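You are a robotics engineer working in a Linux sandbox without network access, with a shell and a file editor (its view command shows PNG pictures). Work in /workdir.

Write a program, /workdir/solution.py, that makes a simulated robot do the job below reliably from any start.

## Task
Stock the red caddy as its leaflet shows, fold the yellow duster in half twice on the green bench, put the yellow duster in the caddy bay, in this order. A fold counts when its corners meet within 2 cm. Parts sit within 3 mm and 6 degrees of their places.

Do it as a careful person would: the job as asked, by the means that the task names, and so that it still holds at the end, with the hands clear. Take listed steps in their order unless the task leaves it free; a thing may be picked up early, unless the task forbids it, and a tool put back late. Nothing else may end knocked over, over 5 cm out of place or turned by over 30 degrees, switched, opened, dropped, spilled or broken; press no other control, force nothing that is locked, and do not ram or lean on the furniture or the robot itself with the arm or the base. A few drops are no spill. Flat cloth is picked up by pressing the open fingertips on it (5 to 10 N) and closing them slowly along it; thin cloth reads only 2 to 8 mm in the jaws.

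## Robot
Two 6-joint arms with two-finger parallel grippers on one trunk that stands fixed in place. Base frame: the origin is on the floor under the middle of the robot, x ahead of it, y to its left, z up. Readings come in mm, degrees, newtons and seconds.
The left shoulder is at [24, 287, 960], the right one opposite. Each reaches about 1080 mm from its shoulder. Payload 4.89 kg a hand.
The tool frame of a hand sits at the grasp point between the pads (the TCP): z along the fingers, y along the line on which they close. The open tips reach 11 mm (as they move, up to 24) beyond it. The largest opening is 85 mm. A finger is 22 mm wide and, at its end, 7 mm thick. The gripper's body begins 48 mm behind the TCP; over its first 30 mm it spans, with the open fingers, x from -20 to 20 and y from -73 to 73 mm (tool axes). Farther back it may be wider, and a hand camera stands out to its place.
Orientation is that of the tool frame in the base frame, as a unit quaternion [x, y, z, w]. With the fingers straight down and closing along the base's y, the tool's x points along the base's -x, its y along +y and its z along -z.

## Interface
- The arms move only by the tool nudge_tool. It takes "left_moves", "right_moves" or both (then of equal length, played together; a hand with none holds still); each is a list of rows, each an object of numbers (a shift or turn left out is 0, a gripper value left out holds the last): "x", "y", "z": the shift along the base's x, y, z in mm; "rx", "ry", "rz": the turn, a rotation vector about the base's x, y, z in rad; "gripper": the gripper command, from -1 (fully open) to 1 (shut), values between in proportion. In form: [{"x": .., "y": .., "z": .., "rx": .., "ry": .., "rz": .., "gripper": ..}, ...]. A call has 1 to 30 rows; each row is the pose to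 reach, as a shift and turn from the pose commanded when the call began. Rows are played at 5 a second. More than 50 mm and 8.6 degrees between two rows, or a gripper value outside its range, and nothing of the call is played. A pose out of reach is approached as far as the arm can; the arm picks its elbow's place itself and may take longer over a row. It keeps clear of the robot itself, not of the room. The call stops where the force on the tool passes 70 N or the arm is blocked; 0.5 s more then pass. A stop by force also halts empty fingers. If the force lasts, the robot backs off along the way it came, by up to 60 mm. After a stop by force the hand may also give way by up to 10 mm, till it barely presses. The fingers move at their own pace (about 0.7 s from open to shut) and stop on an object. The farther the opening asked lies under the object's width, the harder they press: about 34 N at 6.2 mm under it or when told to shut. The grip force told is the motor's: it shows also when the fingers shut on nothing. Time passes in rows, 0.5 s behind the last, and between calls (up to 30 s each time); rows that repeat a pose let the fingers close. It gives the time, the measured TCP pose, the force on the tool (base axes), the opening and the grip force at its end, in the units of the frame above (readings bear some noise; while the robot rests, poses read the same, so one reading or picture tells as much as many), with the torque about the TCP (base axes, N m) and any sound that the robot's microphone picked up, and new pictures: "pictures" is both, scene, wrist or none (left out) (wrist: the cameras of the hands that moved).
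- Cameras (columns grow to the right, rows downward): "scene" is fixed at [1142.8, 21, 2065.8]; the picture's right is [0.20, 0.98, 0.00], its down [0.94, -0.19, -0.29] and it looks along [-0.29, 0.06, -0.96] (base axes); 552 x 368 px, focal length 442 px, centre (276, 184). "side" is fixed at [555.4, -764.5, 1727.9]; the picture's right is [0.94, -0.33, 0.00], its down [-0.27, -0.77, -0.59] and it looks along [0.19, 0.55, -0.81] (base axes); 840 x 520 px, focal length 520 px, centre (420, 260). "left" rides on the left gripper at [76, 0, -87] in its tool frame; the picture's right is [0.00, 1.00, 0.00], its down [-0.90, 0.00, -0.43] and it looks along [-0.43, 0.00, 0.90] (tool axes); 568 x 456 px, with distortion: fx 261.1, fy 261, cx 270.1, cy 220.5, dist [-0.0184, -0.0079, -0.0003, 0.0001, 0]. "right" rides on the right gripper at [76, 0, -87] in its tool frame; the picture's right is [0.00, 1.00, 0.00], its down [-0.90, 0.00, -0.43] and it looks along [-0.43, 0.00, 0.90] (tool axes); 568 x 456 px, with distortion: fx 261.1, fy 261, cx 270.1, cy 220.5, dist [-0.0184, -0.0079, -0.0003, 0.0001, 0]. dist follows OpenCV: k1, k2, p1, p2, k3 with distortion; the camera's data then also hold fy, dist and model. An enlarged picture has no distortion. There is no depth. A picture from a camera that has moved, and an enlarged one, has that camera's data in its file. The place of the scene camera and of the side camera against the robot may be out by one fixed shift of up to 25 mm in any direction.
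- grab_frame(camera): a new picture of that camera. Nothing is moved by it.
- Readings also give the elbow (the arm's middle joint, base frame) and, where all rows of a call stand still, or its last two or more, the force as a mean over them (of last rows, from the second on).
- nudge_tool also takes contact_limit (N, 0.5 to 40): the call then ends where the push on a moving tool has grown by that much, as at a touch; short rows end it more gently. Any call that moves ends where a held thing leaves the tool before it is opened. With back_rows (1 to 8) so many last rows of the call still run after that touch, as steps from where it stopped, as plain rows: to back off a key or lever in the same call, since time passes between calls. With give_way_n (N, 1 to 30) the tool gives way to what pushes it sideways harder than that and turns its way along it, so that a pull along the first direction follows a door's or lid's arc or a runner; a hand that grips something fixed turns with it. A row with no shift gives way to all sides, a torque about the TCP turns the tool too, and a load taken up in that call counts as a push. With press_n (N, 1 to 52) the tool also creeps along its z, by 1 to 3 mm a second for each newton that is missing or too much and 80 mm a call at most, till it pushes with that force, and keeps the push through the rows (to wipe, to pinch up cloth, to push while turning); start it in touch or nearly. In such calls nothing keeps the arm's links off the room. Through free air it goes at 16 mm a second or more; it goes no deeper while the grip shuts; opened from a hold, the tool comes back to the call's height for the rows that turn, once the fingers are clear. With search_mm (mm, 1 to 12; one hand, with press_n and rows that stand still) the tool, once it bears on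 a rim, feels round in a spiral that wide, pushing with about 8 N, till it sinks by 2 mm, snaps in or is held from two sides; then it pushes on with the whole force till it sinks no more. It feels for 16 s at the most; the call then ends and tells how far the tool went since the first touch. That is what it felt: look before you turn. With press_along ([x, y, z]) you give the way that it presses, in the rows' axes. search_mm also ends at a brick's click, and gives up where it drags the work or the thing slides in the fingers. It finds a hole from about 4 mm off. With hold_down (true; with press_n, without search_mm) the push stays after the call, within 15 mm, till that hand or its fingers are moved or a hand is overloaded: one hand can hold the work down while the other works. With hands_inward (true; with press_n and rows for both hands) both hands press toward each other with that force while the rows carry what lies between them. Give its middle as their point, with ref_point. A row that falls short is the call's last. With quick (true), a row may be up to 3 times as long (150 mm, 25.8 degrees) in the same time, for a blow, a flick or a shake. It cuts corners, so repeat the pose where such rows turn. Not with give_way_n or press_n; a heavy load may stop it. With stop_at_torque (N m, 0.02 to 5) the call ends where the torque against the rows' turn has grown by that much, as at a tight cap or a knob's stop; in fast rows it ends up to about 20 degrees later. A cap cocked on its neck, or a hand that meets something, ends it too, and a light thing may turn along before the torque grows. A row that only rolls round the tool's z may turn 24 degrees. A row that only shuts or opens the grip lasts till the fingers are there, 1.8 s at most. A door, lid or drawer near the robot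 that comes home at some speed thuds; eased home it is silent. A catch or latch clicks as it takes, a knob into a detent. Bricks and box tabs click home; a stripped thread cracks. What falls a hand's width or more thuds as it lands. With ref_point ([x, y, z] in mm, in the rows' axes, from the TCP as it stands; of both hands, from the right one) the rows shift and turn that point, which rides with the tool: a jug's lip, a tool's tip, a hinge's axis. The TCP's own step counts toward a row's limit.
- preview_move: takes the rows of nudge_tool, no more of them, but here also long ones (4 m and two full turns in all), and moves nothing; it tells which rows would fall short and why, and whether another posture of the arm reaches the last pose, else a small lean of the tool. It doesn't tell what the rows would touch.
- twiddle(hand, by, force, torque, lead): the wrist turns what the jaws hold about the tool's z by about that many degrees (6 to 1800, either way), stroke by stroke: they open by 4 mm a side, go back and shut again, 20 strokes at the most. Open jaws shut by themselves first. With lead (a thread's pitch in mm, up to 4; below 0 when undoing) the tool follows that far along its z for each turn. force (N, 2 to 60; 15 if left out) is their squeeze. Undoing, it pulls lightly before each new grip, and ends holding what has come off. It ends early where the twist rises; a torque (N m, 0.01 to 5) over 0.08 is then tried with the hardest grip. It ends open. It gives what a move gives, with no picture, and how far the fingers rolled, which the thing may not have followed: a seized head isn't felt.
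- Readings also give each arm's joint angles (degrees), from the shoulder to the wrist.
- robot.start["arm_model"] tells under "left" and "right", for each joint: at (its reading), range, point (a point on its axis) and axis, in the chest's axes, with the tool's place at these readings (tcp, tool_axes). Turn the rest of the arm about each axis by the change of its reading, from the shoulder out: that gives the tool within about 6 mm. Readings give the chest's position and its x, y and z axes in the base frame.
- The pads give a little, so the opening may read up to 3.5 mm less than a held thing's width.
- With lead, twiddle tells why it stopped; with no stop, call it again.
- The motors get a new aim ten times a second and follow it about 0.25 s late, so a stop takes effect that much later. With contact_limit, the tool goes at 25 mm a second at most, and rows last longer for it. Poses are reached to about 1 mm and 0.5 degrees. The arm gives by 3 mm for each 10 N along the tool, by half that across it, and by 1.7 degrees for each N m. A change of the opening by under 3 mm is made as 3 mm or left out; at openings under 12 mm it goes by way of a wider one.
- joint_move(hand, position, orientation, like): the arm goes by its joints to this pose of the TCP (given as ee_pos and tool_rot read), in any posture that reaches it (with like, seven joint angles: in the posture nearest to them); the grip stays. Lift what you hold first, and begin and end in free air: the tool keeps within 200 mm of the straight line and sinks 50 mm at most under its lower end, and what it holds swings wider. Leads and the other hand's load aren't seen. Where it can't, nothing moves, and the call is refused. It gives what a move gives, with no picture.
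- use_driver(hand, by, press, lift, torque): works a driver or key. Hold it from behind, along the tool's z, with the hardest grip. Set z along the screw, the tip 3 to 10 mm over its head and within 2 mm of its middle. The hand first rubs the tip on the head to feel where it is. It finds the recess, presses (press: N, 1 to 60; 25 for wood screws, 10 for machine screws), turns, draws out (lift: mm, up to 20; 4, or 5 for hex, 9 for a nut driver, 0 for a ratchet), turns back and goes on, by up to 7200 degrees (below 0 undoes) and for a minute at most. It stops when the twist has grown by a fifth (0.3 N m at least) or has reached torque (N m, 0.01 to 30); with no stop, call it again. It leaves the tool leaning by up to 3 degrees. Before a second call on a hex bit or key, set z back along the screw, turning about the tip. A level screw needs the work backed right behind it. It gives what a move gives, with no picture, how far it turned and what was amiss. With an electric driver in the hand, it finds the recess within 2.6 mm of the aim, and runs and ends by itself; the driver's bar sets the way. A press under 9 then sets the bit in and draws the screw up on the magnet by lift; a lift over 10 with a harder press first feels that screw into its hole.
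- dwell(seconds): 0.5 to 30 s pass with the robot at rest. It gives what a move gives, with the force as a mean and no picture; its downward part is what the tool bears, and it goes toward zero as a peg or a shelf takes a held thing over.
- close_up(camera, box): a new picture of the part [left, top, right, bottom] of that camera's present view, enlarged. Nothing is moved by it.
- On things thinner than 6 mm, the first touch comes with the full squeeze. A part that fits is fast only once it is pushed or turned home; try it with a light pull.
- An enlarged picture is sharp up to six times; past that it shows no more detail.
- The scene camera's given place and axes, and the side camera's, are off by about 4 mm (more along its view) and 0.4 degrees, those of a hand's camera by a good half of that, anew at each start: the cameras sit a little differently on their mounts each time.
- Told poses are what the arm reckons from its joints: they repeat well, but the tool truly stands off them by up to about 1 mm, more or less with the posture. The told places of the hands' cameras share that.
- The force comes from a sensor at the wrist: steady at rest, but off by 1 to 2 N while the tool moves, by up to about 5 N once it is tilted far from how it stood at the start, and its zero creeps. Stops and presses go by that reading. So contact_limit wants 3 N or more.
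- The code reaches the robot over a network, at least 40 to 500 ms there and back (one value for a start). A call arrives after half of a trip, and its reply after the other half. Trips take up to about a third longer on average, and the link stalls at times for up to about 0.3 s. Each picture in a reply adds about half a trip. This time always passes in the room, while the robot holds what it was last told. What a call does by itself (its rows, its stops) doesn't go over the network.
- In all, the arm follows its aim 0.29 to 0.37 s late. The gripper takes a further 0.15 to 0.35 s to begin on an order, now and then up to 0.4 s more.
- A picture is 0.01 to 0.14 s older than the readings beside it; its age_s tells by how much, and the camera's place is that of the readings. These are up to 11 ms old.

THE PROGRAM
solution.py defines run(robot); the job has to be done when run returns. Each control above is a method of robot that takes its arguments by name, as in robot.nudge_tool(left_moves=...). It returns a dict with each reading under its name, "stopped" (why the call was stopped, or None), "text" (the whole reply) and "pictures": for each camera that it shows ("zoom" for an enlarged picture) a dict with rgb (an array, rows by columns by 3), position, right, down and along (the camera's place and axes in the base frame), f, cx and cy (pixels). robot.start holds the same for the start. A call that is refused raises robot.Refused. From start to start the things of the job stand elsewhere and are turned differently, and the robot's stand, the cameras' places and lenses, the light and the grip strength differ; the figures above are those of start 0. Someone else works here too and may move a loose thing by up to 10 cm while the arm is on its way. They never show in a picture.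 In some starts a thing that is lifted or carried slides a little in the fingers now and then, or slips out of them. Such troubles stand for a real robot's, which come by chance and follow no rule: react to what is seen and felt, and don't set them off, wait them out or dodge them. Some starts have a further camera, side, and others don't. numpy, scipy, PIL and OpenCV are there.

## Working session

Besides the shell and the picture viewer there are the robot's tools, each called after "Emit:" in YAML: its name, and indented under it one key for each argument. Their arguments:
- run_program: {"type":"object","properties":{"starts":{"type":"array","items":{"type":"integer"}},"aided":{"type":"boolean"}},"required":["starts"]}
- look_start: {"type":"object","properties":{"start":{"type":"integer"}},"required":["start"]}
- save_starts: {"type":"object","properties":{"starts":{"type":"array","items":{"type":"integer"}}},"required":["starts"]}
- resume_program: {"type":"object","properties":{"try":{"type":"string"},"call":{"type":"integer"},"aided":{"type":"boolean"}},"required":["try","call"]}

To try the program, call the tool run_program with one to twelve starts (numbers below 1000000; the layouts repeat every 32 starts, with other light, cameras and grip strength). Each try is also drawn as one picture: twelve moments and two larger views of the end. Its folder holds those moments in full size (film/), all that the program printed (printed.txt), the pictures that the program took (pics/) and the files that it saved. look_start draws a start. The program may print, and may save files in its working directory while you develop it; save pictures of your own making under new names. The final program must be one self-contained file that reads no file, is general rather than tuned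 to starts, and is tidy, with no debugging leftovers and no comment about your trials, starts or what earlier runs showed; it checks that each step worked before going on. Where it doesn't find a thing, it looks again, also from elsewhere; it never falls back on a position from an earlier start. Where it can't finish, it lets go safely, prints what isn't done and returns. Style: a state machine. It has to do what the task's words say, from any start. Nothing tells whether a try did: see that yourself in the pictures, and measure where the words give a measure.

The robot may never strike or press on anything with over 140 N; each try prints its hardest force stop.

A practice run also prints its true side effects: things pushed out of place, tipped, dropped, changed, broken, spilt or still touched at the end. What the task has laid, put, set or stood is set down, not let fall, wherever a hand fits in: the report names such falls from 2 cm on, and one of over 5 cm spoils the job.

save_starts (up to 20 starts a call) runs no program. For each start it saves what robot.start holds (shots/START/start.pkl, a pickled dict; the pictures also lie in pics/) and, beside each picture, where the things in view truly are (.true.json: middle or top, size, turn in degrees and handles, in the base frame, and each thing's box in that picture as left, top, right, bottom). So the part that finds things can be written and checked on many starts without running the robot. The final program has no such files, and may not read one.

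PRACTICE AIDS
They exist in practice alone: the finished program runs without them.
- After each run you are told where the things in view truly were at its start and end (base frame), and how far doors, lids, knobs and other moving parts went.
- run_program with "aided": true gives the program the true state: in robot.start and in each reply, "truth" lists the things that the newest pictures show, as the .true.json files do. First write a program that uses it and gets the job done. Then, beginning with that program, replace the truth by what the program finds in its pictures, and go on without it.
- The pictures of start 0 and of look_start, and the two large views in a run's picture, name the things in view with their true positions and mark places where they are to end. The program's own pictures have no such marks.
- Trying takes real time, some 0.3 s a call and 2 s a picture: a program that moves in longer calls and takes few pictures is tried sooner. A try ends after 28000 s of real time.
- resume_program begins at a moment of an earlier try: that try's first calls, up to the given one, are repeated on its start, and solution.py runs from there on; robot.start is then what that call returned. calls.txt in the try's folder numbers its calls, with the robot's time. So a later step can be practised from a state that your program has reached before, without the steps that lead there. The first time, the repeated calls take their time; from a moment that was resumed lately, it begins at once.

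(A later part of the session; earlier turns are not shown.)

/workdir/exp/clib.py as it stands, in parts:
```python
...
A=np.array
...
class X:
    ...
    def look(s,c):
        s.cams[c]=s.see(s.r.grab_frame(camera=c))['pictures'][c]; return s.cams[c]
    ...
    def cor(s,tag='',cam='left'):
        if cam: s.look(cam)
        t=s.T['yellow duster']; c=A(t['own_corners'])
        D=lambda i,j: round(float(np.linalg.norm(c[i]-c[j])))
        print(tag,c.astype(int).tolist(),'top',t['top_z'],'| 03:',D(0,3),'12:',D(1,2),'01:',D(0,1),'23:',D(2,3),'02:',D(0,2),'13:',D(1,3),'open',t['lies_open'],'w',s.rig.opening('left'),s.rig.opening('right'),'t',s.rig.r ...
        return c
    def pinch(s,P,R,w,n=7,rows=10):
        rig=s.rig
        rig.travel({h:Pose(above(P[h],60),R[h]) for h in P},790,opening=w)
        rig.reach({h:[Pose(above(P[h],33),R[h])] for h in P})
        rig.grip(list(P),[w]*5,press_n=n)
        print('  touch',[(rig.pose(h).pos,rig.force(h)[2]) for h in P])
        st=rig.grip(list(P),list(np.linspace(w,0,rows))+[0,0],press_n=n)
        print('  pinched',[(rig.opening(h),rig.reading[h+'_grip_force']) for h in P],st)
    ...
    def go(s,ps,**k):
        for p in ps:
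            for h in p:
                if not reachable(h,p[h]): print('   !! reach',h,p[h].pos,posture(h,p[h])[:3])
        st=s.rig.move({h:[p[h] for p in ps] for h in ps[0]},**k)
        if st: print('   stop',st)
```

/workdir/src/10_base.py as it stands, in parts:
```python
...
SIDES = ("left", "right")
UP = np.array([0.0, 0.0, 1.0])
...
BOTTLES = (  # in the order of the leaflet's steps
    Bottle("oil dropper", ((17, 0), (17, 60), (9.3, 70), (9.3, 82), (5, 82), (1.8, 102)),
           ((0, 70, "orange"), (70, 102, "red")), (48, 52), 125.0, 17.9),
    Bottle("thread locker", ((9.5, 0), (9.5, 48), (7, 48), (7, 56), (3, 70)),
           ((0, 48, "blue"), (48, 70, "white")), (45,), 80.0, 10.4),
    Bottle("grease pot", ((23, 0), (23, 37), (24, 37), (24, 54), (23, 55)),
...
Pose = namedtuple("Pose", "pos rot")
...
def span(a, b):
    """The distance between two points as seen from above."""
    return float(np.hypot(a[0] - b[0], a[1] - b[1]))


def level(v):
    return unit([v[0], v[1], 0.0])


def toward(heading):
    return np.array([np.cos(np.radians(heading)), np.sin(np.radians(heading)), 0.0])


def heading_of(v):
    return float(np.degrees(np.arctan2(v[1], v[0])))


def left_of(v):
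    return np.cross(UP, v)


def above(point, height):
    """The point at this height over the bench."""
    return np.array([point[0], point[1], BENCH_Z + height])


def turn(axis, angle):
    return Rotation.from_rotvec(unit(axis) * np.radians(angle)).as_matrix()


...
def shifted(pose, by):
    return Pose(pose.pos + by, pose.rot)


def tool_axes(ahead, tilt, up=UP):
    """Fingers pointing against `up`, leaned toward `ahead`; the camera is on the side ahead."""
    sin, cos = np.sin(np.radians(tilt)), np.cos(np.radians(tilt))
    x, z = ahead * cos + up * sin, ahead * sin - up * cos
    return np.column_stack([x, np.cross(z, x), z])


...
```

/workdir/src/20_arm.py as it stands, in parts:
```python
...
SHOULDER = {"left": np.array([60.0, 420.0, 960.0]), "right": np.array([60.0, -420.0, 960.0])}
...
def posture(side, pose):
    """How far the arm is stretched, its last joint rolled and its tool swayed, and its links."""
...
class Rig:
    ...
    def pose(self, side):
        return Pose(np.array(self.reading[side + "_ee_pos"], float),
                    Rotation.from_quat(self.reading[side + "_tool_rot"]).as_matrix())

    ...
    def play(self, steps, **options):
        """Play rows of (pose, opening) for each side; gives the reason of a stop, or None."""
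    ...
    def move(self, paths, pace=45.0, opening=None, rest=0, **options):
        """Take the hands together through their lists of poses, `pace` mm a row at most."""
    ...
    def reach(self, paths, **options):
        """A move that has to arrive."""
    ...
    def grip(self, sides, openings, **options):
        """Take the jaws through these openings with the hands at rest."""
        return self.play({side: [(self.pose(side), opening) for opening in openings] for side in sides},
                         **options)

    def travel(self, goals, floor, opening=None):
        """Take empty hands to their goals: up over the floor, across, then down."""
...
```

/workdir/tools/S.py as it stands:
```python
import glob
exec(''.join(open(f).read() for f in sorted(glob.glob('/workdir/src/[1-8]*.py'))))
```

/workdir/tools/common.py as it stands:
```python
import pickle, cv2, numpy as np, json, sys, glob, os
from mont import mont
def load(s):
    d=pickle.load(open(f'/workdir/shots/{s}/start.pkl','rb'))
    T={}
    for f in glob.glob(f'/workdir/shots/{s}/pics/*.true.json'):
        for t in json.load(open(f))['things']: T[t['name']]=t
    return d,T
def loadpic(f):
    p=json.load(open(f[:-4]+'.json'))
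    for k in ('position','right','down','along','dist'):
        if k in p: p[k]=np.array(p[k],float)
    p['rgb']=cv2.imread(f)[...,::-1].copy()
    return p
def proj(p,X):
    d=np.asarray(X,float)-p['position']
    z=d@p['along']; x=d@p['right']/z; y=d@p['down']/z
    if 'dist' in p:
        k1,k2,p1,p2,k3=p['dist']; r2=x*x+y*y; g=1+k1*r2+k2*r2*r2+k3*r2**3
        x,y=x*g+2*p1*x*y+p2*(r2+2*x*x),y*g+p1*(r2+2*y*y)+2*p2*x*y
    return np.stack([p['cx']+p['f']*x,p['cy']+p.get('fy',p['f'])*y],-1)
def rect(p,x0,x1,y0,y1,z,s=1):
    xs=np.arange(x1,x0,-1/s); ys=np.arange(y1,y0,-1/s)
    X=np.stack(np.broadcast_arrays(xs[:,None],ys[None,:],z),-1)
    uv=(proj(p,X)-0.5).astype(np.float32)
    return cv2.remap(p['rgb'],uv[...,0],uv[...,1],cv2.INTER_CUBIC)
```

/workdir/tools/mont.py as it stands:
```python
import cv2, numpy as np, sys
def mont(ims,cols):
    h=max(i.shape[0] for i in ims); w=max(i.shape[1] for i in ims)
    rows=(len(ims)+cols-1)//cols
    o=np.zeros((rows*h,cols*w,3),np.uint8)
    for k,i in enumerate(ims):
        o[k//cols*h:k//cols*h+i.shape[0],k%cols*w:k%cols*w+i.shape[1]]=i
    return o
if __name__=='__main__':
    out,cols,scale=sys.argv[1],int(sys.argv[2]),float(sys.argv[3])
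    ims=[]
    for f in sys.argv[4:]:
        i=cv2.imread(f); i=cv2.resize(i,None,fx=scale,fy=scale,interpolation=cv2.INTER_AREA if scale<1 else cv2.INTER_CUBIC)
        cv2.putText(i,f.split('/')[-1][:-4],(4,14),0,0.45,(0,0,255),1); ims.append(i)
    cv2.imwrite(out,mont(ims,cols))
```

View /tmp/a.png

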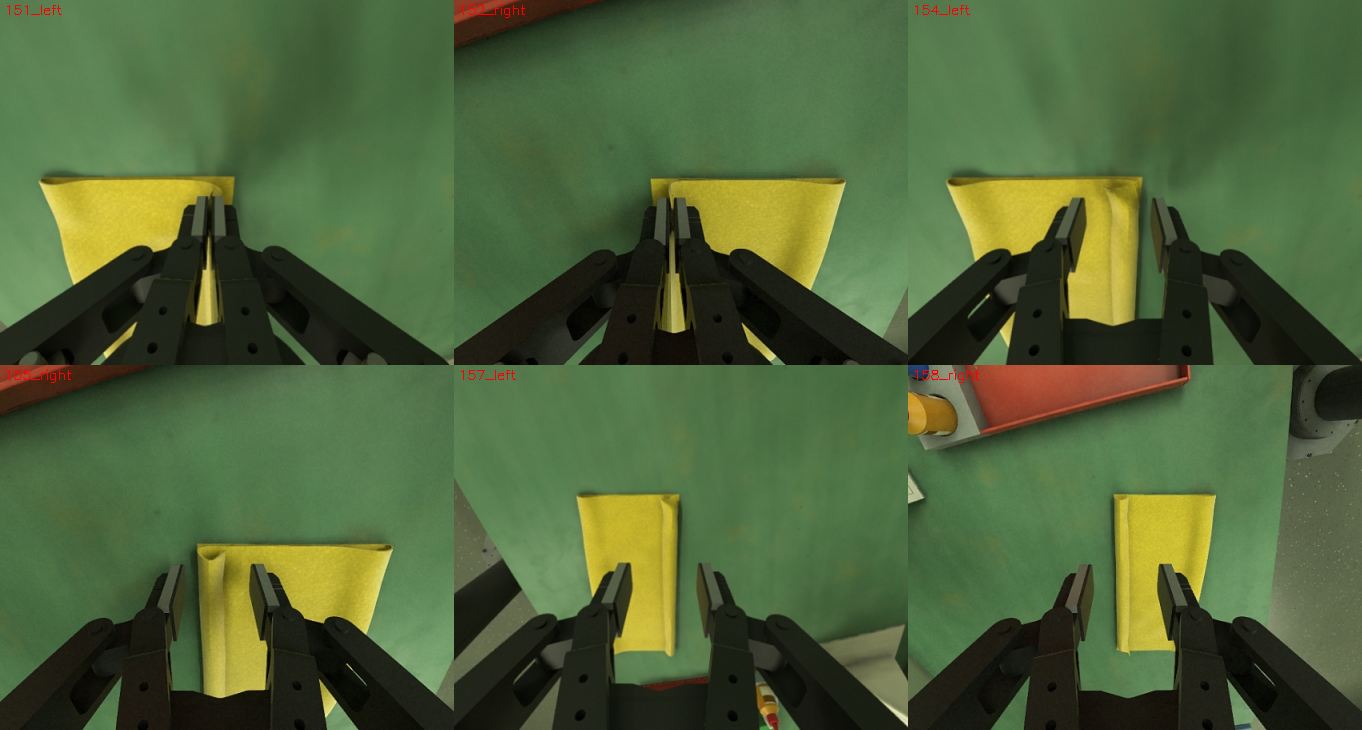

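```bash
cd /workdir/tools; nproc; cat > lay.py <<'E'
from common import *
from S import *
np.set_printoptions(precision=0, suppress=True, linewidth=200)
for s in range(22):
    d,T=load(s); c=np.array(T['yellow duster']['own_corners']); bay=np.array(T['caddy bay']['top']); e=T['green bench']['top'][0]-340
    near=[(b.name[:4],int(T[b.name]['centre'][0]),int(T[b.name]['centre'][1])) for b in BOTTLES if b.name in T and T[b.name]['centre'][1]>bay[1]+130]
    print(s,'edge',e,'cadleft',bay[1]+150,'c0',c[0,:2],'c1',c[1,:2],'hd',round(heading_of(c[2]+c[3]-c[0]-c[1])),near)
E
python3 lay.py
```

```text
2
0 edge 606.0 cadleft -90.0 c0 [649. 293.] c1 [727.  46.] hd 17 [('thre', 804, -11), ('leak', 668, -77)]
1 edge 606.0 cadleft -140.0 c0 [628. 260.] c1 [697.  11.] hd 14 [('leak', 667, -126), ('grap', 781, -60)]
2 edge 656.0 cadleft -90.0 c0 [687. 328.] c1 [719.  71.] hd 6 [('leak', 870, -1), ('grap', 718, -50)]
3 edge 606.0 cadleft -40.0 c0 [701. 452.] c1 [632. 202.] hd -16 [('leak', 686, 4)]
4 edge 656.0 cadleft -40.0 c0 [742. 446.] c1 [676. 196.] hd -16 [('seal', 854, 1), ('leak', 703, 3)]
5 edge 606.0 cadleft 10.0 c0 [655. 407.] c1 [721. 157.] hd 14 [('thre', 720, 49), ('leak', 657, 36), ('grap', 830, 49)]
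6 edge 606.0 cadleft -40.0 c0 [687. 395.] c1 [678. 136.] hd -3 [('grap', 645, -11)]
7 edge 606.0 cadleft -40.0 c0 [671. 399.] c1 [690. 140.] hd 3 [('leak', 710, 5), ('grap', 632, -39)]
8 edge 606.0 cadleft -90.0 c0 [636. 289.] c1 [729.  47.] hd 20 [('thre', 698, -36), ('seal', 767, -35), ('leak', 640, -66)]
9 edge 606.0 cadleft -40.0 c0 [704. 341.] c1 [713.  82.] hd 1 [('thre', 701, 5), ('grap', 864, 41)]
10 edge 606.0 cadleft 60.0 c0 [620. 426.] c1 [708. 182.] hd 19 [('thre', 719, 102), ('leak', 641, 123), ('grap', 811, 146)]
11 edge 606.0 cadleft -40.0 c0 [627. 345.] c1 [696.  95.] hd 15 [('leak', 856, 55), ('grap', 638, -3)]
12 edge 606.0 cadleft -40.0 c0 [652. 326.] c1 [673.  69.] hd 4 [('thre', 789, -9), ('leak', 809, 53)]
13 edge 606.0 cadleft -40.0 c0 [630. 374.] c1 [684. 121.] hd 11 [('thre', 637, 39), ('grea', 649, -44), ('leak', 727, 25), ('grap', 621, 144)]
14 edge 606.0 cadleft -140.0 c0 [636. 252.] c1 [675.  -4.] hd 8 [('thre', 741, -107), ('grea', 651, -148), ('leak', 644, -62)]
15 edge 606.0 cadleft 60.0 c0 [657. 470.] c1 [685. 213.] hd 5 [('leak', 798, 153)]
16 edge 606.0 cadleft 10.0 c0 [618. 421.] c1 [694. 174.] hd 16 [('leak', 663, 86), ('grap', 733, 65)]
17 edge 606.0 cadleft 10.0 c0 [616. 424.] c1 [628. 166.] hd 2 [('leak', 630, 60), ('grap', 741, 56)]
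18 edge 606.0 cadleft -40.0 c0 [652. 395.] c1 [676. 137.] hd 4 [('thre', 648, -13), ('leak', 816, 29)]
19 edge 656.0 cadleft 10.0 c0 [702. 380.] c1 [783. 134.] hd 17 [('thre', 747, 105), ('leak', 857, 99)]
20 edge 606.0 cadleft 10.0 c0 [696. 412.] c1 [728. 155.] hd 6 [('leak', 760, 67), ('grap', 681, 4)]
21 edge 606.0 cadleft -140.0 c0 [699. 284.] c1 [685.  26.] hd -4 [('thre', 801, -98), ('leak', 683, -60), ('grap', 644, -124)]
```

```bash
cd /workdir; cat > exp/c2.py <<'E'
VAR={ (701,452):dict(psi=0,a=16,ins=13,w=42,sweep=1), (687,395):dict(psi=45,a=18,ins=0,w=44), (671,399):dict(psi=90,a=16,ins=13,w=42),
      (696,412):dict(psi=90,a=16,ins=13,w=42,lean=35), (652,395):dict(psi=0,a=9,ins=13,w=34), (699,284):dict(psi=45,a=14,ins=0,w=40)}
def run(robot):
    x=X(robot); rig=x.rig; c=x.cor('start',None)
    V=VAR[min(VAR,key=lambda k:span(k,c[0]))]; print(V)
    psi,a,ins,w,lean=V['psi'],V['a'],V['ins'],V['w'],V.get('lean',0)
    cs,sn=np.cos(np.radians(psi)),np.sin(np.radians(psi))
    def rot(u,g,l):
        v=left_of(u); cam=g*v*cs+u*sn
        if psi==90: cam=-cam
        return turn(v,l)@tool_axes(cam,0)
    P={};R={}
    for h,g,i,j in (('left',1,0,3),('right',-1,1,2)):
        u=level(c[j]-c[i]); v=left_of(u); d=u*cs-g*v*sn; e=u*sn-g*v*cs
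        P[h]=c[i]+a*d+ins*e; R[h]=rot(u,g,-lean)
    tip=lambda h,z:Pose(above(P[h],z)-22*R[h][:,2],R[h])
    rig.travel({h:tip(h,130) for h in P},870,opening=w)
    rig.reach({h:[tip(h,11+lean/5)] for h in P})
    rig.grip(SIDES,[w]*5,press_n=7,press_along=[0,0,-1])
    st=rig.grip(SIDES,list(np.linspace(w,0,10))+[0,0],press_n=7,press_along=[0,0,-1]); x.cor('pinched')
    inset={0:13,45:a*.707,90:a}[psi]
    W=296-2*inset-2 if psi==0 else 296-2*inset-(30 if psi==90 else 22)
    M=(P['left']+P['right'])/2; v=level(c[3]-c[2]); u=-left_of(v); T=(c[2]+c[3])/2
    def pair(M,z,W,l):
        return {h:Pose(above(M+g*W/2*v,z)-24*rot(u,g,l)[:,2],rot(u,g,l)) for h,g in (('left',1),('right',-1))}
    x.go([pair(M,25,span(P['left'],P['right']),-lean),pair(M,50,W,-lean)],pace=12); x.cor('lifted')
    T0=T-u*(T[0]-x.edge-215)
    x.go([pair(T0-u*260,90,W,-lean)],pace=25); c=x.cor('dragged')
    v=level(c[3]-c[2]); u=-left_of(v); T=(c[2]+c[3])/2
    x.go([pair(T-u*160,130,W,0),pair(T-u*90,80,W,lean/2)],pace=20)
    if V.get('sweep'):
        x.go([pair(T-u*30,10,W,0)],pace=12); x.cor('over')
        rig.grip(SIDES,[14,14,14]); x.cor('open')
        x.go([pair(T+u*30,7,W,0)],pace=10); x.cor('swept'); x.go([pair(T+u*30,150,W,0)],pace=30,opening=60)
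    else:
        x.go([pair(T-u*5,16+lean/4,W,lean)],pace=12); x.cor('over'); print([rig.pose(h).pos+24*rig.pose(h).rot[:,2] for h in P])
        rig.grip(SIDES,[10,20,30,40,40]); x.cor('open')
        x.go([pair(T-u*5,150,W,0)],pace=30)
    rig.grip(SIDES,[85]*3); x.cor('up'); x.look('right')
E
./mk exp/clib.py exp/c2.py
```

```text
(no output)
```

Emit:
run_program:
  starts: [3,6,7,20,18,21]
  aided: true

```text
start 3: the program ran to its end; ended at 36 s after 21 calls; force stops 0; side effects: none; picture: runs/016_start3/film.png
truly, at the start (base frame, mm): oil dropper middle [745.0, -437.0, 791.0], turned 178.0 degrees; thread locker middle [623.0, -201.0, 775.0], turned 165.0 degrees; grease pot middle [823.0, -419.0, 767.0], turned 32.0 degrees; sealant stick middle [644.0, -258.0, 777.0], turned -150.0 degrees; leak tester middle [686.0, 4.0, 787.0], turned -146.0 degrees; graphite puffer middle [644.0, -83.0, 778.0], turned 92.0 degrees; yellow duster middle [808.0, 284.0, 742.0], its own corners [[701.0, 452.0, 741.0], [632.0, 202.0, 741.0], [908.0, 101.0, 741.0], [990.0, 386.0, 741.0]], 94% lying open; green bench top [946.0, 110.0, 740.0], turned -90.0 degrees; caddy bay top [824.0, -190.0, 744.0], turned -90.0 degrees; red caddy middle [856.0, -190.0, 753.0], turned -90.0 degrees
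truly, at the end (base frame, mm): oil dropper middle [745.0, -437.0, 791.0], turned 178.0 degrees; thread locker middle [623.0, -201.0, 775.0], turned 165.0 degrees; grease pot middle [823.0, -419.0, 767.0], turned 32.0 degrees; sealant stick middle [644.0, -258.0, 777.0], turned -150.0 degrees; leak tester middle [686.0, 4.0, 787.0], turned -146.0 degrees; graphite puffer middle [644.0, -83.0, 778.0], turned 92.0 degrees; yellow duster middle [726.0, 302.0, 742.0], its own corners [[822.0, 426.0, 757.0], [744.0, 150.0, 756.0], [758.0, 141.0, 741.0], [834.0, 426.0, 741.0]], 51% lying open; green bench top [946.0, 110.0, 740.0], turned -90.0 degrees; caddy bay top [824.0, -190.0, 744.0], turned -90.0 degrees; red caddy middle [856.0, -190.0, 753.0], turned -90.0 degrees; caddy leaflet middle [1140.0, -68.0, 873.0], turned -94.0 degrees
start [[701, 452, 741], [632, 202, 741], [908, 101, 741], [990, 386, 741]] top 770.0 | 03: 296 12: 294 01: 259 23: 297 02: 407 13: 403 open 0.94 w 85.1 85.1 t 0.0
{'psi': 0, 'a': 16, 'ins': 13, 'w': 42, 'sweep': 1}
pinched [[716, 448, 742], [647, 198, 742], [895, 106, 741], [976, 393, 741]] top 763.0 | 03: 266 12: 265 01: 259 23: 298 02: 386 13: 382 open 0.91 w 3.6 4.0 t 17.8
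lifted [[722, 462, 787], [642, 181, 786], [889, 109, 741], [970, 391, 741]] top 800.0 | 03: 262 12: 261 01: 292 23: 293 02: 393 13: 392 open 0.89 w 2.9 2.9 t 19.8
dragged [[616, 491, 830], [535, 210, 832], [751, 146, 741], [833, 426, 741]] top 844.0 | 03: 243 12: 243 01: 292 23: 292 02: 381 13: 379 open 0.79 w 2.9 2.9 t 22.0
over [[804, 435, 751], [722, 154, 750], [752, 146, 741], [833, 426, 741]] top 764.0 | 03: 32 12: 32 01: 293 23: 291 02: 294 13: 294 open 0.5 w 2.9 2.9 t 27.1
open [[795, 434, 747], [715, 160, 746], [752, 146, 741], [833, 426, 741]] top 759.0 | 03: 39 12: 40 01: 285 23: 291 02: 291 13: 291 open 0.5 w 14.1 14.1 t 29.0
   !! reach right [783.1 149.  771. ] (np.float64(812.0538937869376), np.float64(-43.85457343269472), np.float64(0.0))
swept [[822, 426, 757], [744, 150, 756], [758, 141, 741], [834, 426, 741]] top 757.0 | 03: 20 12: 22 01: 287 23: 295 02: 293 13: 291 open 0.51 w 14.1 14.1 t 31.4
   !! reach right [783.1 149.  914. ] (np.float64(833.6897063143618), np.float64(-43.85457343269472), np.float64(0.0))
up [[822, 426, 757], [744, 150, 756], [758, 141, 741], [834, 426, 741]] top 757.0 | 03: 20 12: 22 01: 287 23: 295 02: 293 13: 291 open 0.51 w 85.1 85.1 t 35.3

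start 6: the program ran to its end; ended at 34 s after 19 calls; force stops 0; side effects: none; picture: runs/016_start6/film.png
truly, at the start (base frame, mm): oil dropper middle [774.0, -410.0, 791.0], turned 138.0 degrees; thread locker middle [624.0, -311.0, 775.0], turned -6.0 degrees; grease pot middle [644.0, -390.0, 767.0], turned -153.0 degrees; sealant stick middle [649.0, -188.0, 777.0], turned -80.0 degrees; leak tester middle [663.0, -128.0, 787.0], turned -118.0 degrees; graphite puffer middle [645.0, -11.0, 778.0], turned 109.0 degrees; yellow duster middle [830.0, 257.0, 742.0], its own corners [[687.0, 395.0, 741.0], [678.0, 136.0, 741.0], [970.0, 103.0, 741.0], [983.0, 398.0, 741.0]], 94% lying open; green bench top [946.0, 110.0, 740.0], turned -90.0 degrees; caddy bay top [823.0, -190.0, 744.0], turned -90.0 degrees; red caddy middle [856.0, -190.0, 753.0], turned -90.0 degrees
truly, at the end (base frame, mm): oil dropper middle [774.0, -410.0, 791.0], turned 138.0 degrees; thread locker middle [624.0, -311.0, 775.0], turned -6.0 degrees; grease pot middle [644.0, -390.0, 767.0], turned -153.0 degrees; sealant stick middle [649.0, -188.0, 777.0], turned -80.0 degrees; leak tester middle [663.0, -128.0, 787.0], turned -118.0 degrees; graphite puffer middle [645.0, -11.0, 778.0], turned 109.0 degrees; yellow duster middle [741.0, 237.0, 743.0], its own corners [[780.0, 376.0, 770.0], [770.0, 111.0, 744.0], [818.0, 97.0, 741.0], [789.0, 390.0, 741.0]], 45% lying open; green bench top [946.0, 110.0, 740.0], turned -90.0 degrees; caddy bay top [823.0, -190.0, 744.0], turned -90.0 degrees; red caddy middle [856.0, -190.0, 753.0], turned -90.0 degrees
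start [[687, 395, 741], [678, 136, 741], [970, 103, 741], [983, 398, 741]] top 770.0 | 03: 296 12: 294 01: 259 23: 295 02: 407 13: 402 open 0.94 w 85.1 85.1 t 0.0
{'psi': 45, 'a': 18, 'ins': 0, 'w': 44}
pinched [[703, 385, 749], [692, 148, 742], [959, 109, 741], [968, 403, 741]] top 751.0 | 03: 266 12: 270 01: 237 23: 294 02: 377 13: 376 open 0.95 w 1.6 2.3 t 14.5
lifted [[703, 391, 795], [689, 140, 786], [948, 102, 741], [958, 395, 741]] top 796.0 | 03: 261 12: 266 01: 252 23: 293 02: 383 13: 373 open 0.93 w 1.6 2.3 t 16.7
dragged [[569, 395, 838], [554, 145, 829], [786, 101, 741], [801, 392, 741]] top 838.0 | 03: 251 12: 252 01: 251 23: 291 02: 378 13: 360 open 0.84 w 1.6 2.3 t 19.2
over [[797, 373, 764], [781, 123, 755], [818, 97, 741], [789, 390, 741]] top 764.0 | 03: 30 12: 47 01: 251 23: 294 02: 278 13: 267 open 0.44 w 1.6 2.3 t 25.1
[array([794.8, 371. , 755.6]), array([781.5, 122.9, 755.6])]
open [[779, 376, 770], [770, 111, 744], [818, 97, 741], [789, 390, 741]] top 770.0 | 03: 34 12: 50 01: 266 23: 294 02: 283 13: 280 open 0.45 w 40.3 40.3 t 28.4
   !! reach right [782.1 122.6 914. ] (np.float64(817.1366989048737), np.float64(-103.65646603692846), np.float64(0.0))
up [[780, 376, 770], [770, 111, 744], [818, 97, 741], [789, 390, 741]] top 770.0 | 03: 33 12: 50 01: 266 23: 294 02: 283 13: 280 open 0.45 w 84.8 85.1 t 32.9

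start 7: the program ran to its end; ended at 34 s after 19 calls; force stops 0; side effects: none; picture: runs/016_start7/film.png
truly, at the start (base frame, mm): oil dropper middle [682.0, -394.0, 791.0], turned 53.0 degrees; thread locker middle [803.0, -400.0, 775.0], turned -12.0 degrees; grease pot middle [644.0, -156.0, 767.0], turned -156.0 degrees; sealant stick middle [668.0, -246.0, 777.0], turned -62.0 degrees; leak tester middle [710.0, 5.0, 787.0], turned -36.0 degrees; graphite puffer middle [632.0, -39.0, 778.0], turned 117.0 degrees; yellow duster middle [828.0, 277.0, 742.0], its own corners [[671.0, 399.0, 741.0], [690.0, 140.0, 741.0], [984.0, 139.0, 741.0], [964.0, 434.0, 741.0]], 94% lying open; green bench top [946.0, 110.0, 740.0], turned -90.0 degrees; caddy bay top [823.0, -190.0, 744.0], turned -90.0 degrees
truly, at the end (base frame, mm): oil dropper middle [682.0, -394.0, 791.0], turned 53.0 degrees; thread locker middle [803.0, -400.0, 775.0], turned -12.0 degrees; grease pot middle [644.0, -156.0, 767.0], turned -156.0 degrees; sealant stick middle [668.0, -246.0, 777.0], turned -62.0 degrees; leak tester middle [710.0, 5.0, 787.0], turned -36.0 degrees; graphite puffer middle [632.0, -39.0, 778.0], turned 117.0 degrees; yellow duster middle [751.0, 271.0, 747.0], its own corners [[771.0, 407.0, 743.0], [801.0, 152.0, 792.0], [820.0, 131.0, 741.0], [790.0, 423.0, 741.0]], 41% lying open; green bench top [946.0, 110.0, 740.0], turned -90.0 degrees; caddy bay top [823.0, -190.0, 744.0], turned -90.0 degrees; red caddy middle [856.0, -190.0, 753.0], turned -90.0 degrees
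start [[671, 399, 741], [690, 140, 741], [984, 139, 741], [964, 434, 741]] top 770.0 | 03: 295 12: 294 01: 260 23: 296 02: 407 13: 402 open 0.94 w 85.1 85.1 t 0.0
{'psi': 90, 'a': 16, 'ins': 13, 'w': 42}
pinched [[674, 385, 741], [692, 155, 741], [983, 140, 741], [965, 434, 741]] top 754.0 | 03: 295 12: 291 01: 231 23: 295 02: 394 13: 390 open 0.94 w 4.4 3.7 t 17.3
lifted [[673, 386, 786], [690, 152, 785], [976, 141, 741], [954, 435, 741]] top 799.0 | 03: 289 12: 290 01: 235 23: 295 02: 392 13: 390 open 0.91 w 2.3 2.3 t 19.3
dragged [[541, 375, 829], [557, 141, 830], [818, 131, 741], [790, 423, 741]] top 844.0 | 03: 268 12: 276 01: 235 23: 293 02: 379 13: 376 open 0.82 w 2.3 2.3 t 21.6
   !! reach right [810.2 160.1 780. ] (np.float64(841.0621396155487), np.float64(24.11078820915272), np.float64(0.0))
over [[757, 390, 769], [769, 155, 777], [820, 131, 741], [790, 423, 741]] top 791.0 | 03: 54 12: 67 01: 235 23: 294 02: 268 13: 271 open 0.41 w 2.3 2.3 t 26.9
[array([769.2, 391.4, 769.6]), array([780.6, 156.3, 777.3])]
open [[771, 406, 744], [762, 155, 773], [820, 131, 741], [790, 423, 741]] top 785.0 | 03: 26 12: 70 01: 253 23: 294 02: 279 13: 271 open 0.41 w 40.5 40.5 t 30.1
   !! reach right [810.2 160.1 914. ] (np.float64(861.3695622058425), np.float64(24.11078820915272), np.float64(0.0))
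up [[771, 407, 743], [800, 152, 792], [820, 131, 741], [790, 423, 741]] top 797.0 | 03: 25 12: 59 01: 261 23: 294 02: 280 13: 276 open 0.41 w 84.9 85.1 t 33.6

start 20: the program ran to its end; ended at 35 s after 19 calls; force stops 0; side effects: none; picture: runs/016_start20/film.png
truly, at the start (base frame, mm): oil dropper middle [678.0, -381.0, 791.0], turned 172.0 degrees; thread locker middle [740.0, -344.0, 775.0], turned -6.0 degrees; grease pot middle [653.0, -138.0, 767.0], turned -108.0 degrees; sealant stick middle [647.0, -225.0, 777.0], turned 154.0 degrees; leak tester middle [760.0, 67.0, 787.0], turned -20.0 degrees; graphite puffer middle [681.0, 4.0, 778.0], turned -5.0 degrees; yellow duster middle [859.0, 298.0, 742.0], its own corners [[696.0, 412.0, 741.0], [728.0, 155.0, 741.0], [1022.0, 168.0, 741.0], [988.0, 461.0, 741.0]], 94% lying open; green bench top [946.0, 160.0, 740.0], turned -90.0 degrees; caddy bay top [823.0, -140.0, 744.0], turned -90.0 degrees
truly, at the end (base frame, mm): oil dropper middle [678.0, -381.0, 791.0], turned 172.0 degrees; thread locker middle [740.0, -344.0, 775.0], turned -6.0 degrees; grease pot middle [653.0, -138.0, 767.0], turned -108.0 degrees; sealant stick middle [647.0, -225.0, 777.0], turned 154.0 degrees; leak tester middle [760.0, 67.0, 787.0], turned -20.0 degrees; graphite puffer middle [681.0, 4.0, 778.0], turned -5.0 degrees; yellow duster middle [715.0, 275.0, 743.0], its own corners [[637.0, 396.0, 741.0], [682.0, 130.0, 752.0], [828.0, 145.0, 741.0], [794.0, 436.0, 741.0]], 52% lying open; green bench top [946.0, 160.0, 740.0], turned -90.0 degrees; caddy bay top [823.0, -140.0, 744.0], turned -90.0 degrees; red caddy middle [856.0, -140.0, 753.0], turned -90.0 degrees
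start [[696, 412, 741], [728, 155, 741], [1022, 168, 741], [988, 461, 741]] top 770.0 | 03: 296 12: 294 01: 259 23: 295 02: 407 13: 402 open 0.94 w 85.3 85.3 t 0.0
{'psi': 90, 'a': 16, 'ins': 13, 'w': 42, 'lean': 35}
pinched [[701, 397, 741], [731, 171, 742], [1019, 167, 741], [986, 460, 741]] top 755.0 | 03: 292 12: 288 01: 228 23: 295 02: 392 13: 385 open 0.94 w 2.3 2.0 t 16.5
lifted [[700, 401, 780], [728, 166, 779], [1012, 165, 741], [982, 459, 741]] top 792.0 | 03: 291 12: 287 01: 237 23: 296 02: 393 13: 390 open 0.93 w 2.3 2.0 t 18.8
   !! reach left [536.8 378.  849.7] (np.float64(236.5876521098194), np.float64(5.412893985512411), np.float64(-3.779024317411215))
dragged [[539, 379, 824], [566, 145, 823], [827, 145, 741], [794, 437, 741]] top 837.0 | 03: 274 12: 274 01: 236 23: 294 02: 380 13: 379 open 0.85 w 2.3 2.0 t 21.7
   !! reach right [741.4 165.4 842.9] (np.float64(865.5376313256007), np.float64(22.7628983387943), np.float64(6.9554264348155055))
   !! reach right [832.3 175.7 784.4] (np.float64(1007.6581403285469), np.float64(16.957043282663225), np.float64(11.542164328951534))
over [[689, 395, 829], [697, 159, 841], [828, 145, 741], [794, 437, 741]] top 852.0 | 03: 143 12: 165 01: 236 23: 294 02: 299 13: 311 open 0.51 w 2.3 2.0 t 26.2
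[array([701.7, 396.4, 823.9]), array([707.8, 160.8, 837.6])]
open [[637, 396, 741], [682, 130, 752], [828, 145, 741], [794, 436, 741]] top 763.0 | 03: 162 12: 147 01: 270 23: 293 02: 315 13: 326 open 0.52 w 40.3 40.0 t 30.1
   !! reach right [818.7 174.2 914. ] (np.float64(876.4877975309068), np.float64(23.626514037693262), np.float64(0.0))
up [[637, 396, 741], [682, 130, 752], [828, 145, 741], [794, 436, 741]] top 763.0 | 03: 162 12: 147 01: 270 23: 293 02: 315 13: 326 open 0.52 w 85.3 84.7 t 34.1

start 18: the program ran to its end; ended at 34 s after 19 calls; force stops 0; side effects: none; picture: runs/016_start18/film.png
truly, at the start (base frame, mm): oil dropper middle [715.0, -417.0, 791.0], turned 84.0 degrees; thread locker middle [648.0, -13.0, 775.0], turned 138.0 degrees; grease pot middle [652.0, -202.0, 767.0], turned -77.0 degrees; sealant stick middle [779.0, -423.0, 777.0], turned 77.0 degrees; leak tester middle [816.0, 29.0, 787.0], turned -138.0 degrees; graphite puffer middle [636.0, -76.0, 778.0], turned -99.0 degrees; yellow duster middle [812.0, 276.0, 742.0], its own corners [[652.0, 395.0, 741.0], [676.0, 137.0, 741.0], [970.0, 141.0, 741.0], [945.0, 436.0, 741.0]], 94% lying open; green bench top [946.0, 110.0, 740.0], turned -90.0 degrees; caddy bay top [824.0, -190.0, 744.0], turned -90.0 degrees
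truly, at the end (base frame, mm): oil dropper middle [715.0, -417.0, 791.0], turned 84.0 degrees; thread locker middle [648.0, -13.0, 775.0], turned 138.0 degrees; grease pot middle [652.0, -202.0, 767.0], turned -77.0 degrees; sealant stick middle [779.0, -423.0, 777.0], turned 77.0 degrees; leak tester middle [816.0, 29.0, 787.0], turned -138.0 degrees; graphite puffer middle [636.0, -76.0, 778.0], turned -99.0 degrees; yellow duster middle [692.0, 339.0, 745.0], its own corners [[657.0, 464.0, 741.0], [573.0, 225.0, 732.0], [866.0, 223.0, 741.0], [744.0, 494.0, 741.0]], 69% lying open; green bench top [946.0, 110.0, 740.0], turned -90.0 degrees; caddy bay top [824.0, -190.0, 744.0], turned -90.0 degrees; red caddy middle [856.0, -190.0, 753.0], turned -90.0 degrees
start [[652, 395, 741], [676, 137, 741], [970, 141, 741], [945, 436, 741]] top 770.0 | 03: 296 12: 294 01: 259 23: 296 02: 407 13: 402 open 0.94 w 85.1 85.1 t 0.0
{'psi': 0, 'a': 9, 'ins': 13, 'w': 34}
pinched [[659, 392, 740], [685, 140, 741], [956, 143, 741], [927, 440, 741]] top 758.0 | 03: 272 12: 271 01: 253 23: 298 02: 388 13: 385 open 0.92 w 1.9 0.0 t 19.0
lifted [[649, 403, 780], [646, 152, 741], [943, 149, 741], [916, 445, 741]] top 802.0 | 03: 273 12: 297 01: 254 23: 297 02: 390 13: 398 open 0.9 w 1.9 0.0 t 20.9
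dragged [[538, 390, 826], [581, 174, 736], [871, 226, 741], [744, 494, 741]] top 846.0 | 03: 246 12: 295 01: 238 23: 297 02: 381 13: 359 open 0.79 w 1.9 0.0 t 22.8
   !! reach right [783.6 200.4 844. ] (np.float64(852.9826652845018), np.float64(-82.82816009623811), np.float64(0.0))
   !! reach right [860.4 236.8 780. ] (np.float64(928.7026111800989), np.float64(-83.42001547757086), np.float64(0.0))
over [[641, 432, 824], [572, 226, 742], [866, 223, 741], [744, 494, 741]] top 851.0 | 03: 146 12: 294 01: 232 23: 297 02: 318 13: 318 open 0.65 w 1.9 0.0 t 27.0
[array([650.5, 434.3, 833.8]), array([745.4, 182.4, 848.2])]
open [[657, 464, 741], [573, 225, 732], [866, 223, 741], [744, 494, 741]] top 777.0 | 03: 92 12: 293 01: 253 23: 297 02: 319 13: 319 open 0.69 w 40.0 40.0 t 30.1
   !! reach right [860.4 236.8 914. ] (np.float64(947.1327995654748), np.float64(-83.42001547757086), np.float64(0.0))
up [[657, 464, 741], [573, 225, 732], [866, 223, 741], [744, 494, 741]] top 777.0 | 03: 92 12: 293 01: 253 23: 297 02: 319 13: 319 open 0.69 w 85.1 84.7 t 33.3

start 21: the program ran to its end; ended at 34 s after 19 calls; force stops 0; side effects: none; picture: runs/016_start21/film.png
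truly, at the start (base frame, mm): oil dropper middle [721.0, -518.0, 791.0], turned -170.0 degrees; thread locker middle [801.0, -98.0, 775.0], turned 139.0 degrees; grease pot middle [649.0, -299.0, 767.0], turned -77.0 degrees; sealant stick middle [788.0, -497.0, 777.0], turned -49.0 degrees; leak tester middle [683.0, -60.0, 787.0], turned 50.0 degrees; graphite puffer middle [644.0, -124.0, 778.0], turned 97.0 degrees; yellow duster middle [839.0, 143.0, 742.0], its own corners [[699.0, 284.0, 741.0], [685.0, 26.0, 741.0], [976.0, -13.0, 741.0], [994.0, 282.0, 741.0]], 93% lying open; green bench top [946.0, 10.0, 740.0], turned -90.0 degrees; caddy bay top [824.0, -290.0, 744.0], turned -90.0 degrees; red caddy middle [856.0, -290.0, 753.0], turned -90.0 degrees
truly, at the end (base frame, mm): oil dropper middle [721.0, -518.0, 791.0], turned -170.0 degrees; thread locker middle [801.0, -98.0, 775.0], turned 139.0 degrees; grease pot middle [649.0, -299.0, 767.0], turned -77.0 degrees; sealant stick middle [788.0, -497.0, 777.0], turned -49.0 degrees; leak tester middle [683.0, -60.0, 787.0], turned 50.0 degrees; graphite puffer middle [644.0, -124.0, 778.0], turned 97.0 degrees; yellow duster middle [747.0, 132.0, 743.0], its own corners [[821.0, 274.0, 749.0], [814.0, -6.0, 752.0], [819.0, -12.0, 741.0], [810.0, 283.0, 741.0]], 52% lying open; green bench top [946.0, 10.0, 740.0], turned -90.0 degrees; caddy bay top [824.0, -290.0, 744.0], turned -90.0 degrees; red caddy middle [856.0, -290.0, 753.0], turned -90.0 degrees
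start [[699, 284, 741], [685, 26, 741], [976, -13, 741], [994, 282, 741]] top 770.0 | 03: 295 12: 294 01: 258 23: 296 02: 406 13: 401 open 0.93 w 85.1 85.1 t 0.0
{'psi': 45, 'a': 14, 'ins': 0, 'w': 40}
pinched [[710, 274, 744], [697, 35, 741], [967, -9, 741], [981, 286, 741]] top 753.0 | 03: 271 12: 274 01: 239 23: 295 02: 382 13: 379 open 0.95 w 1.9 1.5 t 15.5
lifted [[711, 281, 789], [693, 26, 785], [966, -9, 741], [977, 286, 741]] top 794.0 | 03: 270 12: 279 01: 256 23: 295 02: 389 13: 388 open 0.96 w 1.5 1.5 t 17.7
dragged [[569, 287, 833], [554, 34, 831], [799, -9, 741], [815, 283, 741]] top 839.0 | 03: 263 12: 265 01: 253 23: 292 02: 386 13: 372 open 0.89 w 1.5 1.5 t 19.9
over [[810, 264, 759], [795, 10, 756], [819, -12, 741], [810, 283, 741]] top 770.0 | 03: 26 12: 36 01: 254 23: 295 02: 277 13: 274 open 0.47 w 1.5 1.5 t 25.6
[array([808.9, 264.7, 756. ]), array([795.1,  10.4, 756.1])]
open [[821, 274, 749], [789, 8, 766], [819, -11, 741], [810, 283, 741]] top 768.0 | 03: 16 12: 43 01: 268 23: 294 02: 285 13: 277 open 0.51 w 40.3 40.3 t 29.0
up [[821, 274, 749], [814, -6, 752], [819, -12, 741], [810, 283, 741]] top 756.0 | 03: 16 12: 13 01: 280 23: 295 02: 286 13: 289 open 0.52 w 85.1 84.7 t 33.3
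```

```bash
cd /workdir; cat > tools/last.sh <<'E'
#!/bin/bash
# last.sh cols scale pattern : the last picture matching pattern of each start of the newest run number
rm -f /tmp/a.png; cd /workdir; n=$(ls runs | tail -1 | cut -c1-3); f=""
for d in runs/${n}_*; do for p in "${@:3}"; do f="$f $(ls $d/pics/*$p.png | tail -1)"; done; done
python3 tools/mont.py /tmp/a.png $1 $2 $f; echo $f
E
chmod +x tools/last.sh; tools/last.sh 3 0.8 right
```

```text
runs/016_start18/pics/023_right.png runs/016_start20/pics/023_right.png runs/016_start21/pics/023_right.png runs/016_start3/pics/025_right.png runs/016_start6/pics/023_right.png runs/016_start7/pics/023_right.png
```

View /tmp/a.png

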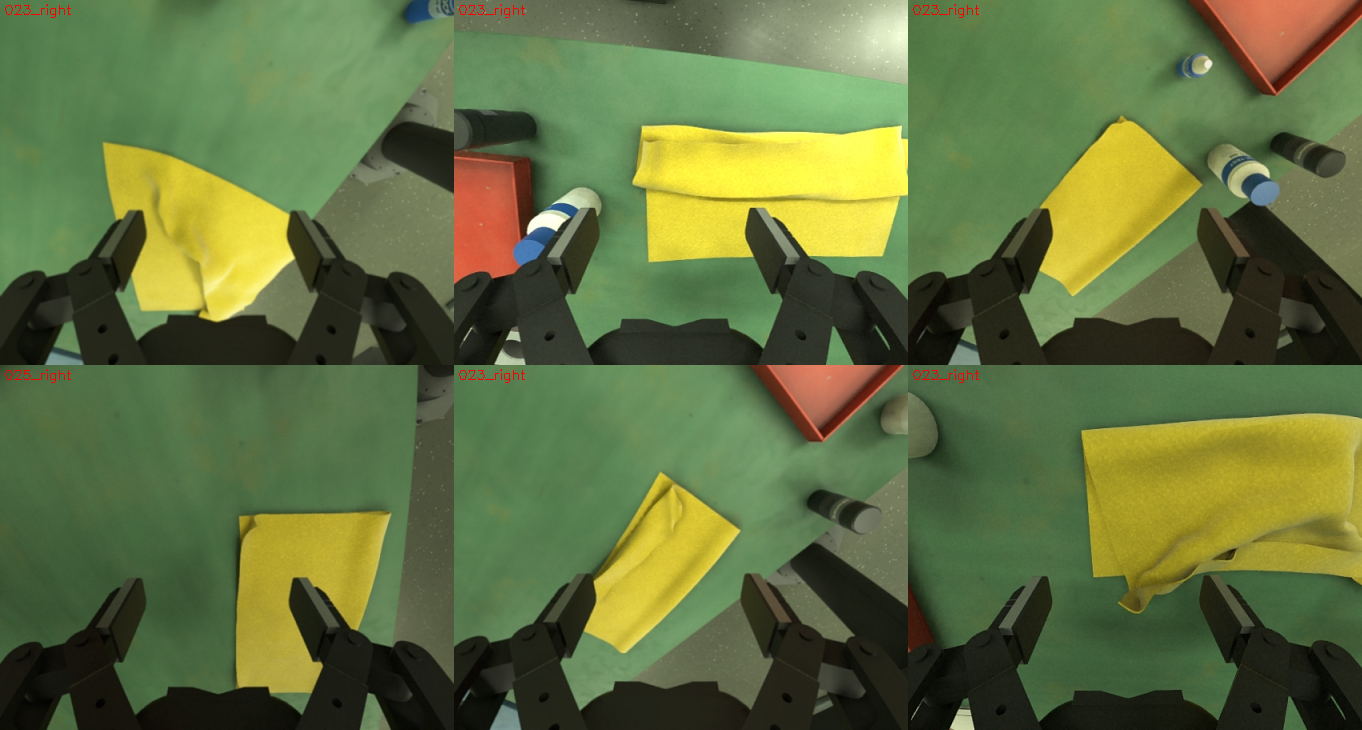

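```bash
cd /workdir; cat >> exp/clib.py <<'E'
def leaned(side,tip,rot):
    axis=left_of(level(tip-SHOULDER[side]))
    for lean in range(0,46,2):
        R=turn(axis,-lean)@rot; p=Pose(tip-24*R[:,2],R)
        if posture(side,p).stretch<800: break
    return p
def armgap(p):
    S=[np.vstack([np.linspace(a,b,15) for a,b in posture(h,p[h]).links]) for h in SIDES]
    return np.linalg.norm(S[0][:,None]-S[1],axis=2).min()
def pair(M,hd,z,W):
    v=left_of(toward(hd))
    return {h:leaned(h,above(M+g*W/2*v,z),tool_axes(g*v,0)) for h,g in (('left',1),('right',-1))}
def path(keys,n=3):
    out=[pair(*keys[0])]
    for a,b in zip(keys,keys[1:]):
        for k in range(1,n+1): out.append(pair(*[x+(y-x)*k/n for x,y in zip(a,b)]))
    g=min(map(armgap,out))
    if g<110: print('   armgap',g)
    return out
E
cat > exp/c3.py <<'E'
VAR={ (701,452):dict(a=16,w=42,rel='air',h=15), (687,395):dict(a=28,w=42,rel='press',h=4), (671,399):dict(a=28,w=42,rel='air',h=8),
      (699,284):dict(a=16,w=42,rel='air',h=6), (636,252):dict(a=16,w=42,rel='back',h=8), (649,293):dict(a=16,w=42,rel='air',h=22)}
def run(robot):
    x=X(robot); rig=x.rig; c=x.cor('start',None)
    V=VAR[min(VAR,key=lambda k:span(k,c[0]))]; print(V)
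    a,ins,w=V['a'],13,V['w']
    uL=level(c[3]-c[0]); uR=level(c[2]-c[1])
    P={'left':c[0]+uL*a-left_of(uL)*ins,'right':c[1]+uR*a+left_of(uR)*ins}
    R={'left':tool_axes(left_of(uL),0),'right':tool_axes(-left_of(uR),0)}
    rig.travel({h:Pose(above(P[h],150),R[h]) for h in P},870,opening=w)
    x.pinch(P,R,w)
    W=296-2*ins-2; M=(P['left']+P['right'])/2; hd=heading_of(left_of(P['right']-P['left']))
    x.go([pair(M,hd,25,span(P['left'],P['right'])),pair(M,hd,50,W)],pace=12)
    H=-50; u=toward(H); v=left_of(u)
    O=A([x.edge+25,max(x.cad.origin[1]+185,90)+113,0])+148*v
    x.go(path([(M,hd,50,W),(M+[30,0,0],hd,300,W),(O,H,300,W)]),pace=25,rest=5); x.cor('hang')
    x.go(path([(O,H,300,W),(O+u*20,H,250,W),(O+u*150,H,125,W)]),pace=15); c=x.cor('laid')
    v=level(c[3]-c[2]); u=-left_of(v); H=heading_of(u); T=(c[2]+c[3])/2; print(H,T,O)
    h=V['h']; end={'air':a,'press':w+7,'back':w-5}[V['rel']]
    x.go(path([(T+u*130,H,105,W),(T+u*(end+30),H,45,W),(T+u*end,H,h,W)],2),pace=12); x.cor('over')
    if V['rel']=='air': rig.grip(SIDES,[10,20,30,40,50,50]); M=T+u*end
    else:
        if V['rel']=='press': rig.grip(SIDES,[None]*4,press_n=3)
        p={s:rig.pose(s) for s in SIDES}; k=1 if V['rel']=='back' else .5
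        rig.play({s:[(shifted(p[s],-u*o*k),o) for o in [6,12,18,24,30,36,42,42]] for s in SIDES},**(dict(press_n=3) if V['rel']=='press' else {}))
    x.cor('open')
    rig.move({s:[shifted(rig.pose(s),UP*60)] for s in SIDES},pace=20)
    x.go([pair(T,H,150,W)],opening=85); x.cor('up'); x.look('right')
E
./mk exp/clib.py exp/c3.py
```

```text
(no output)
```

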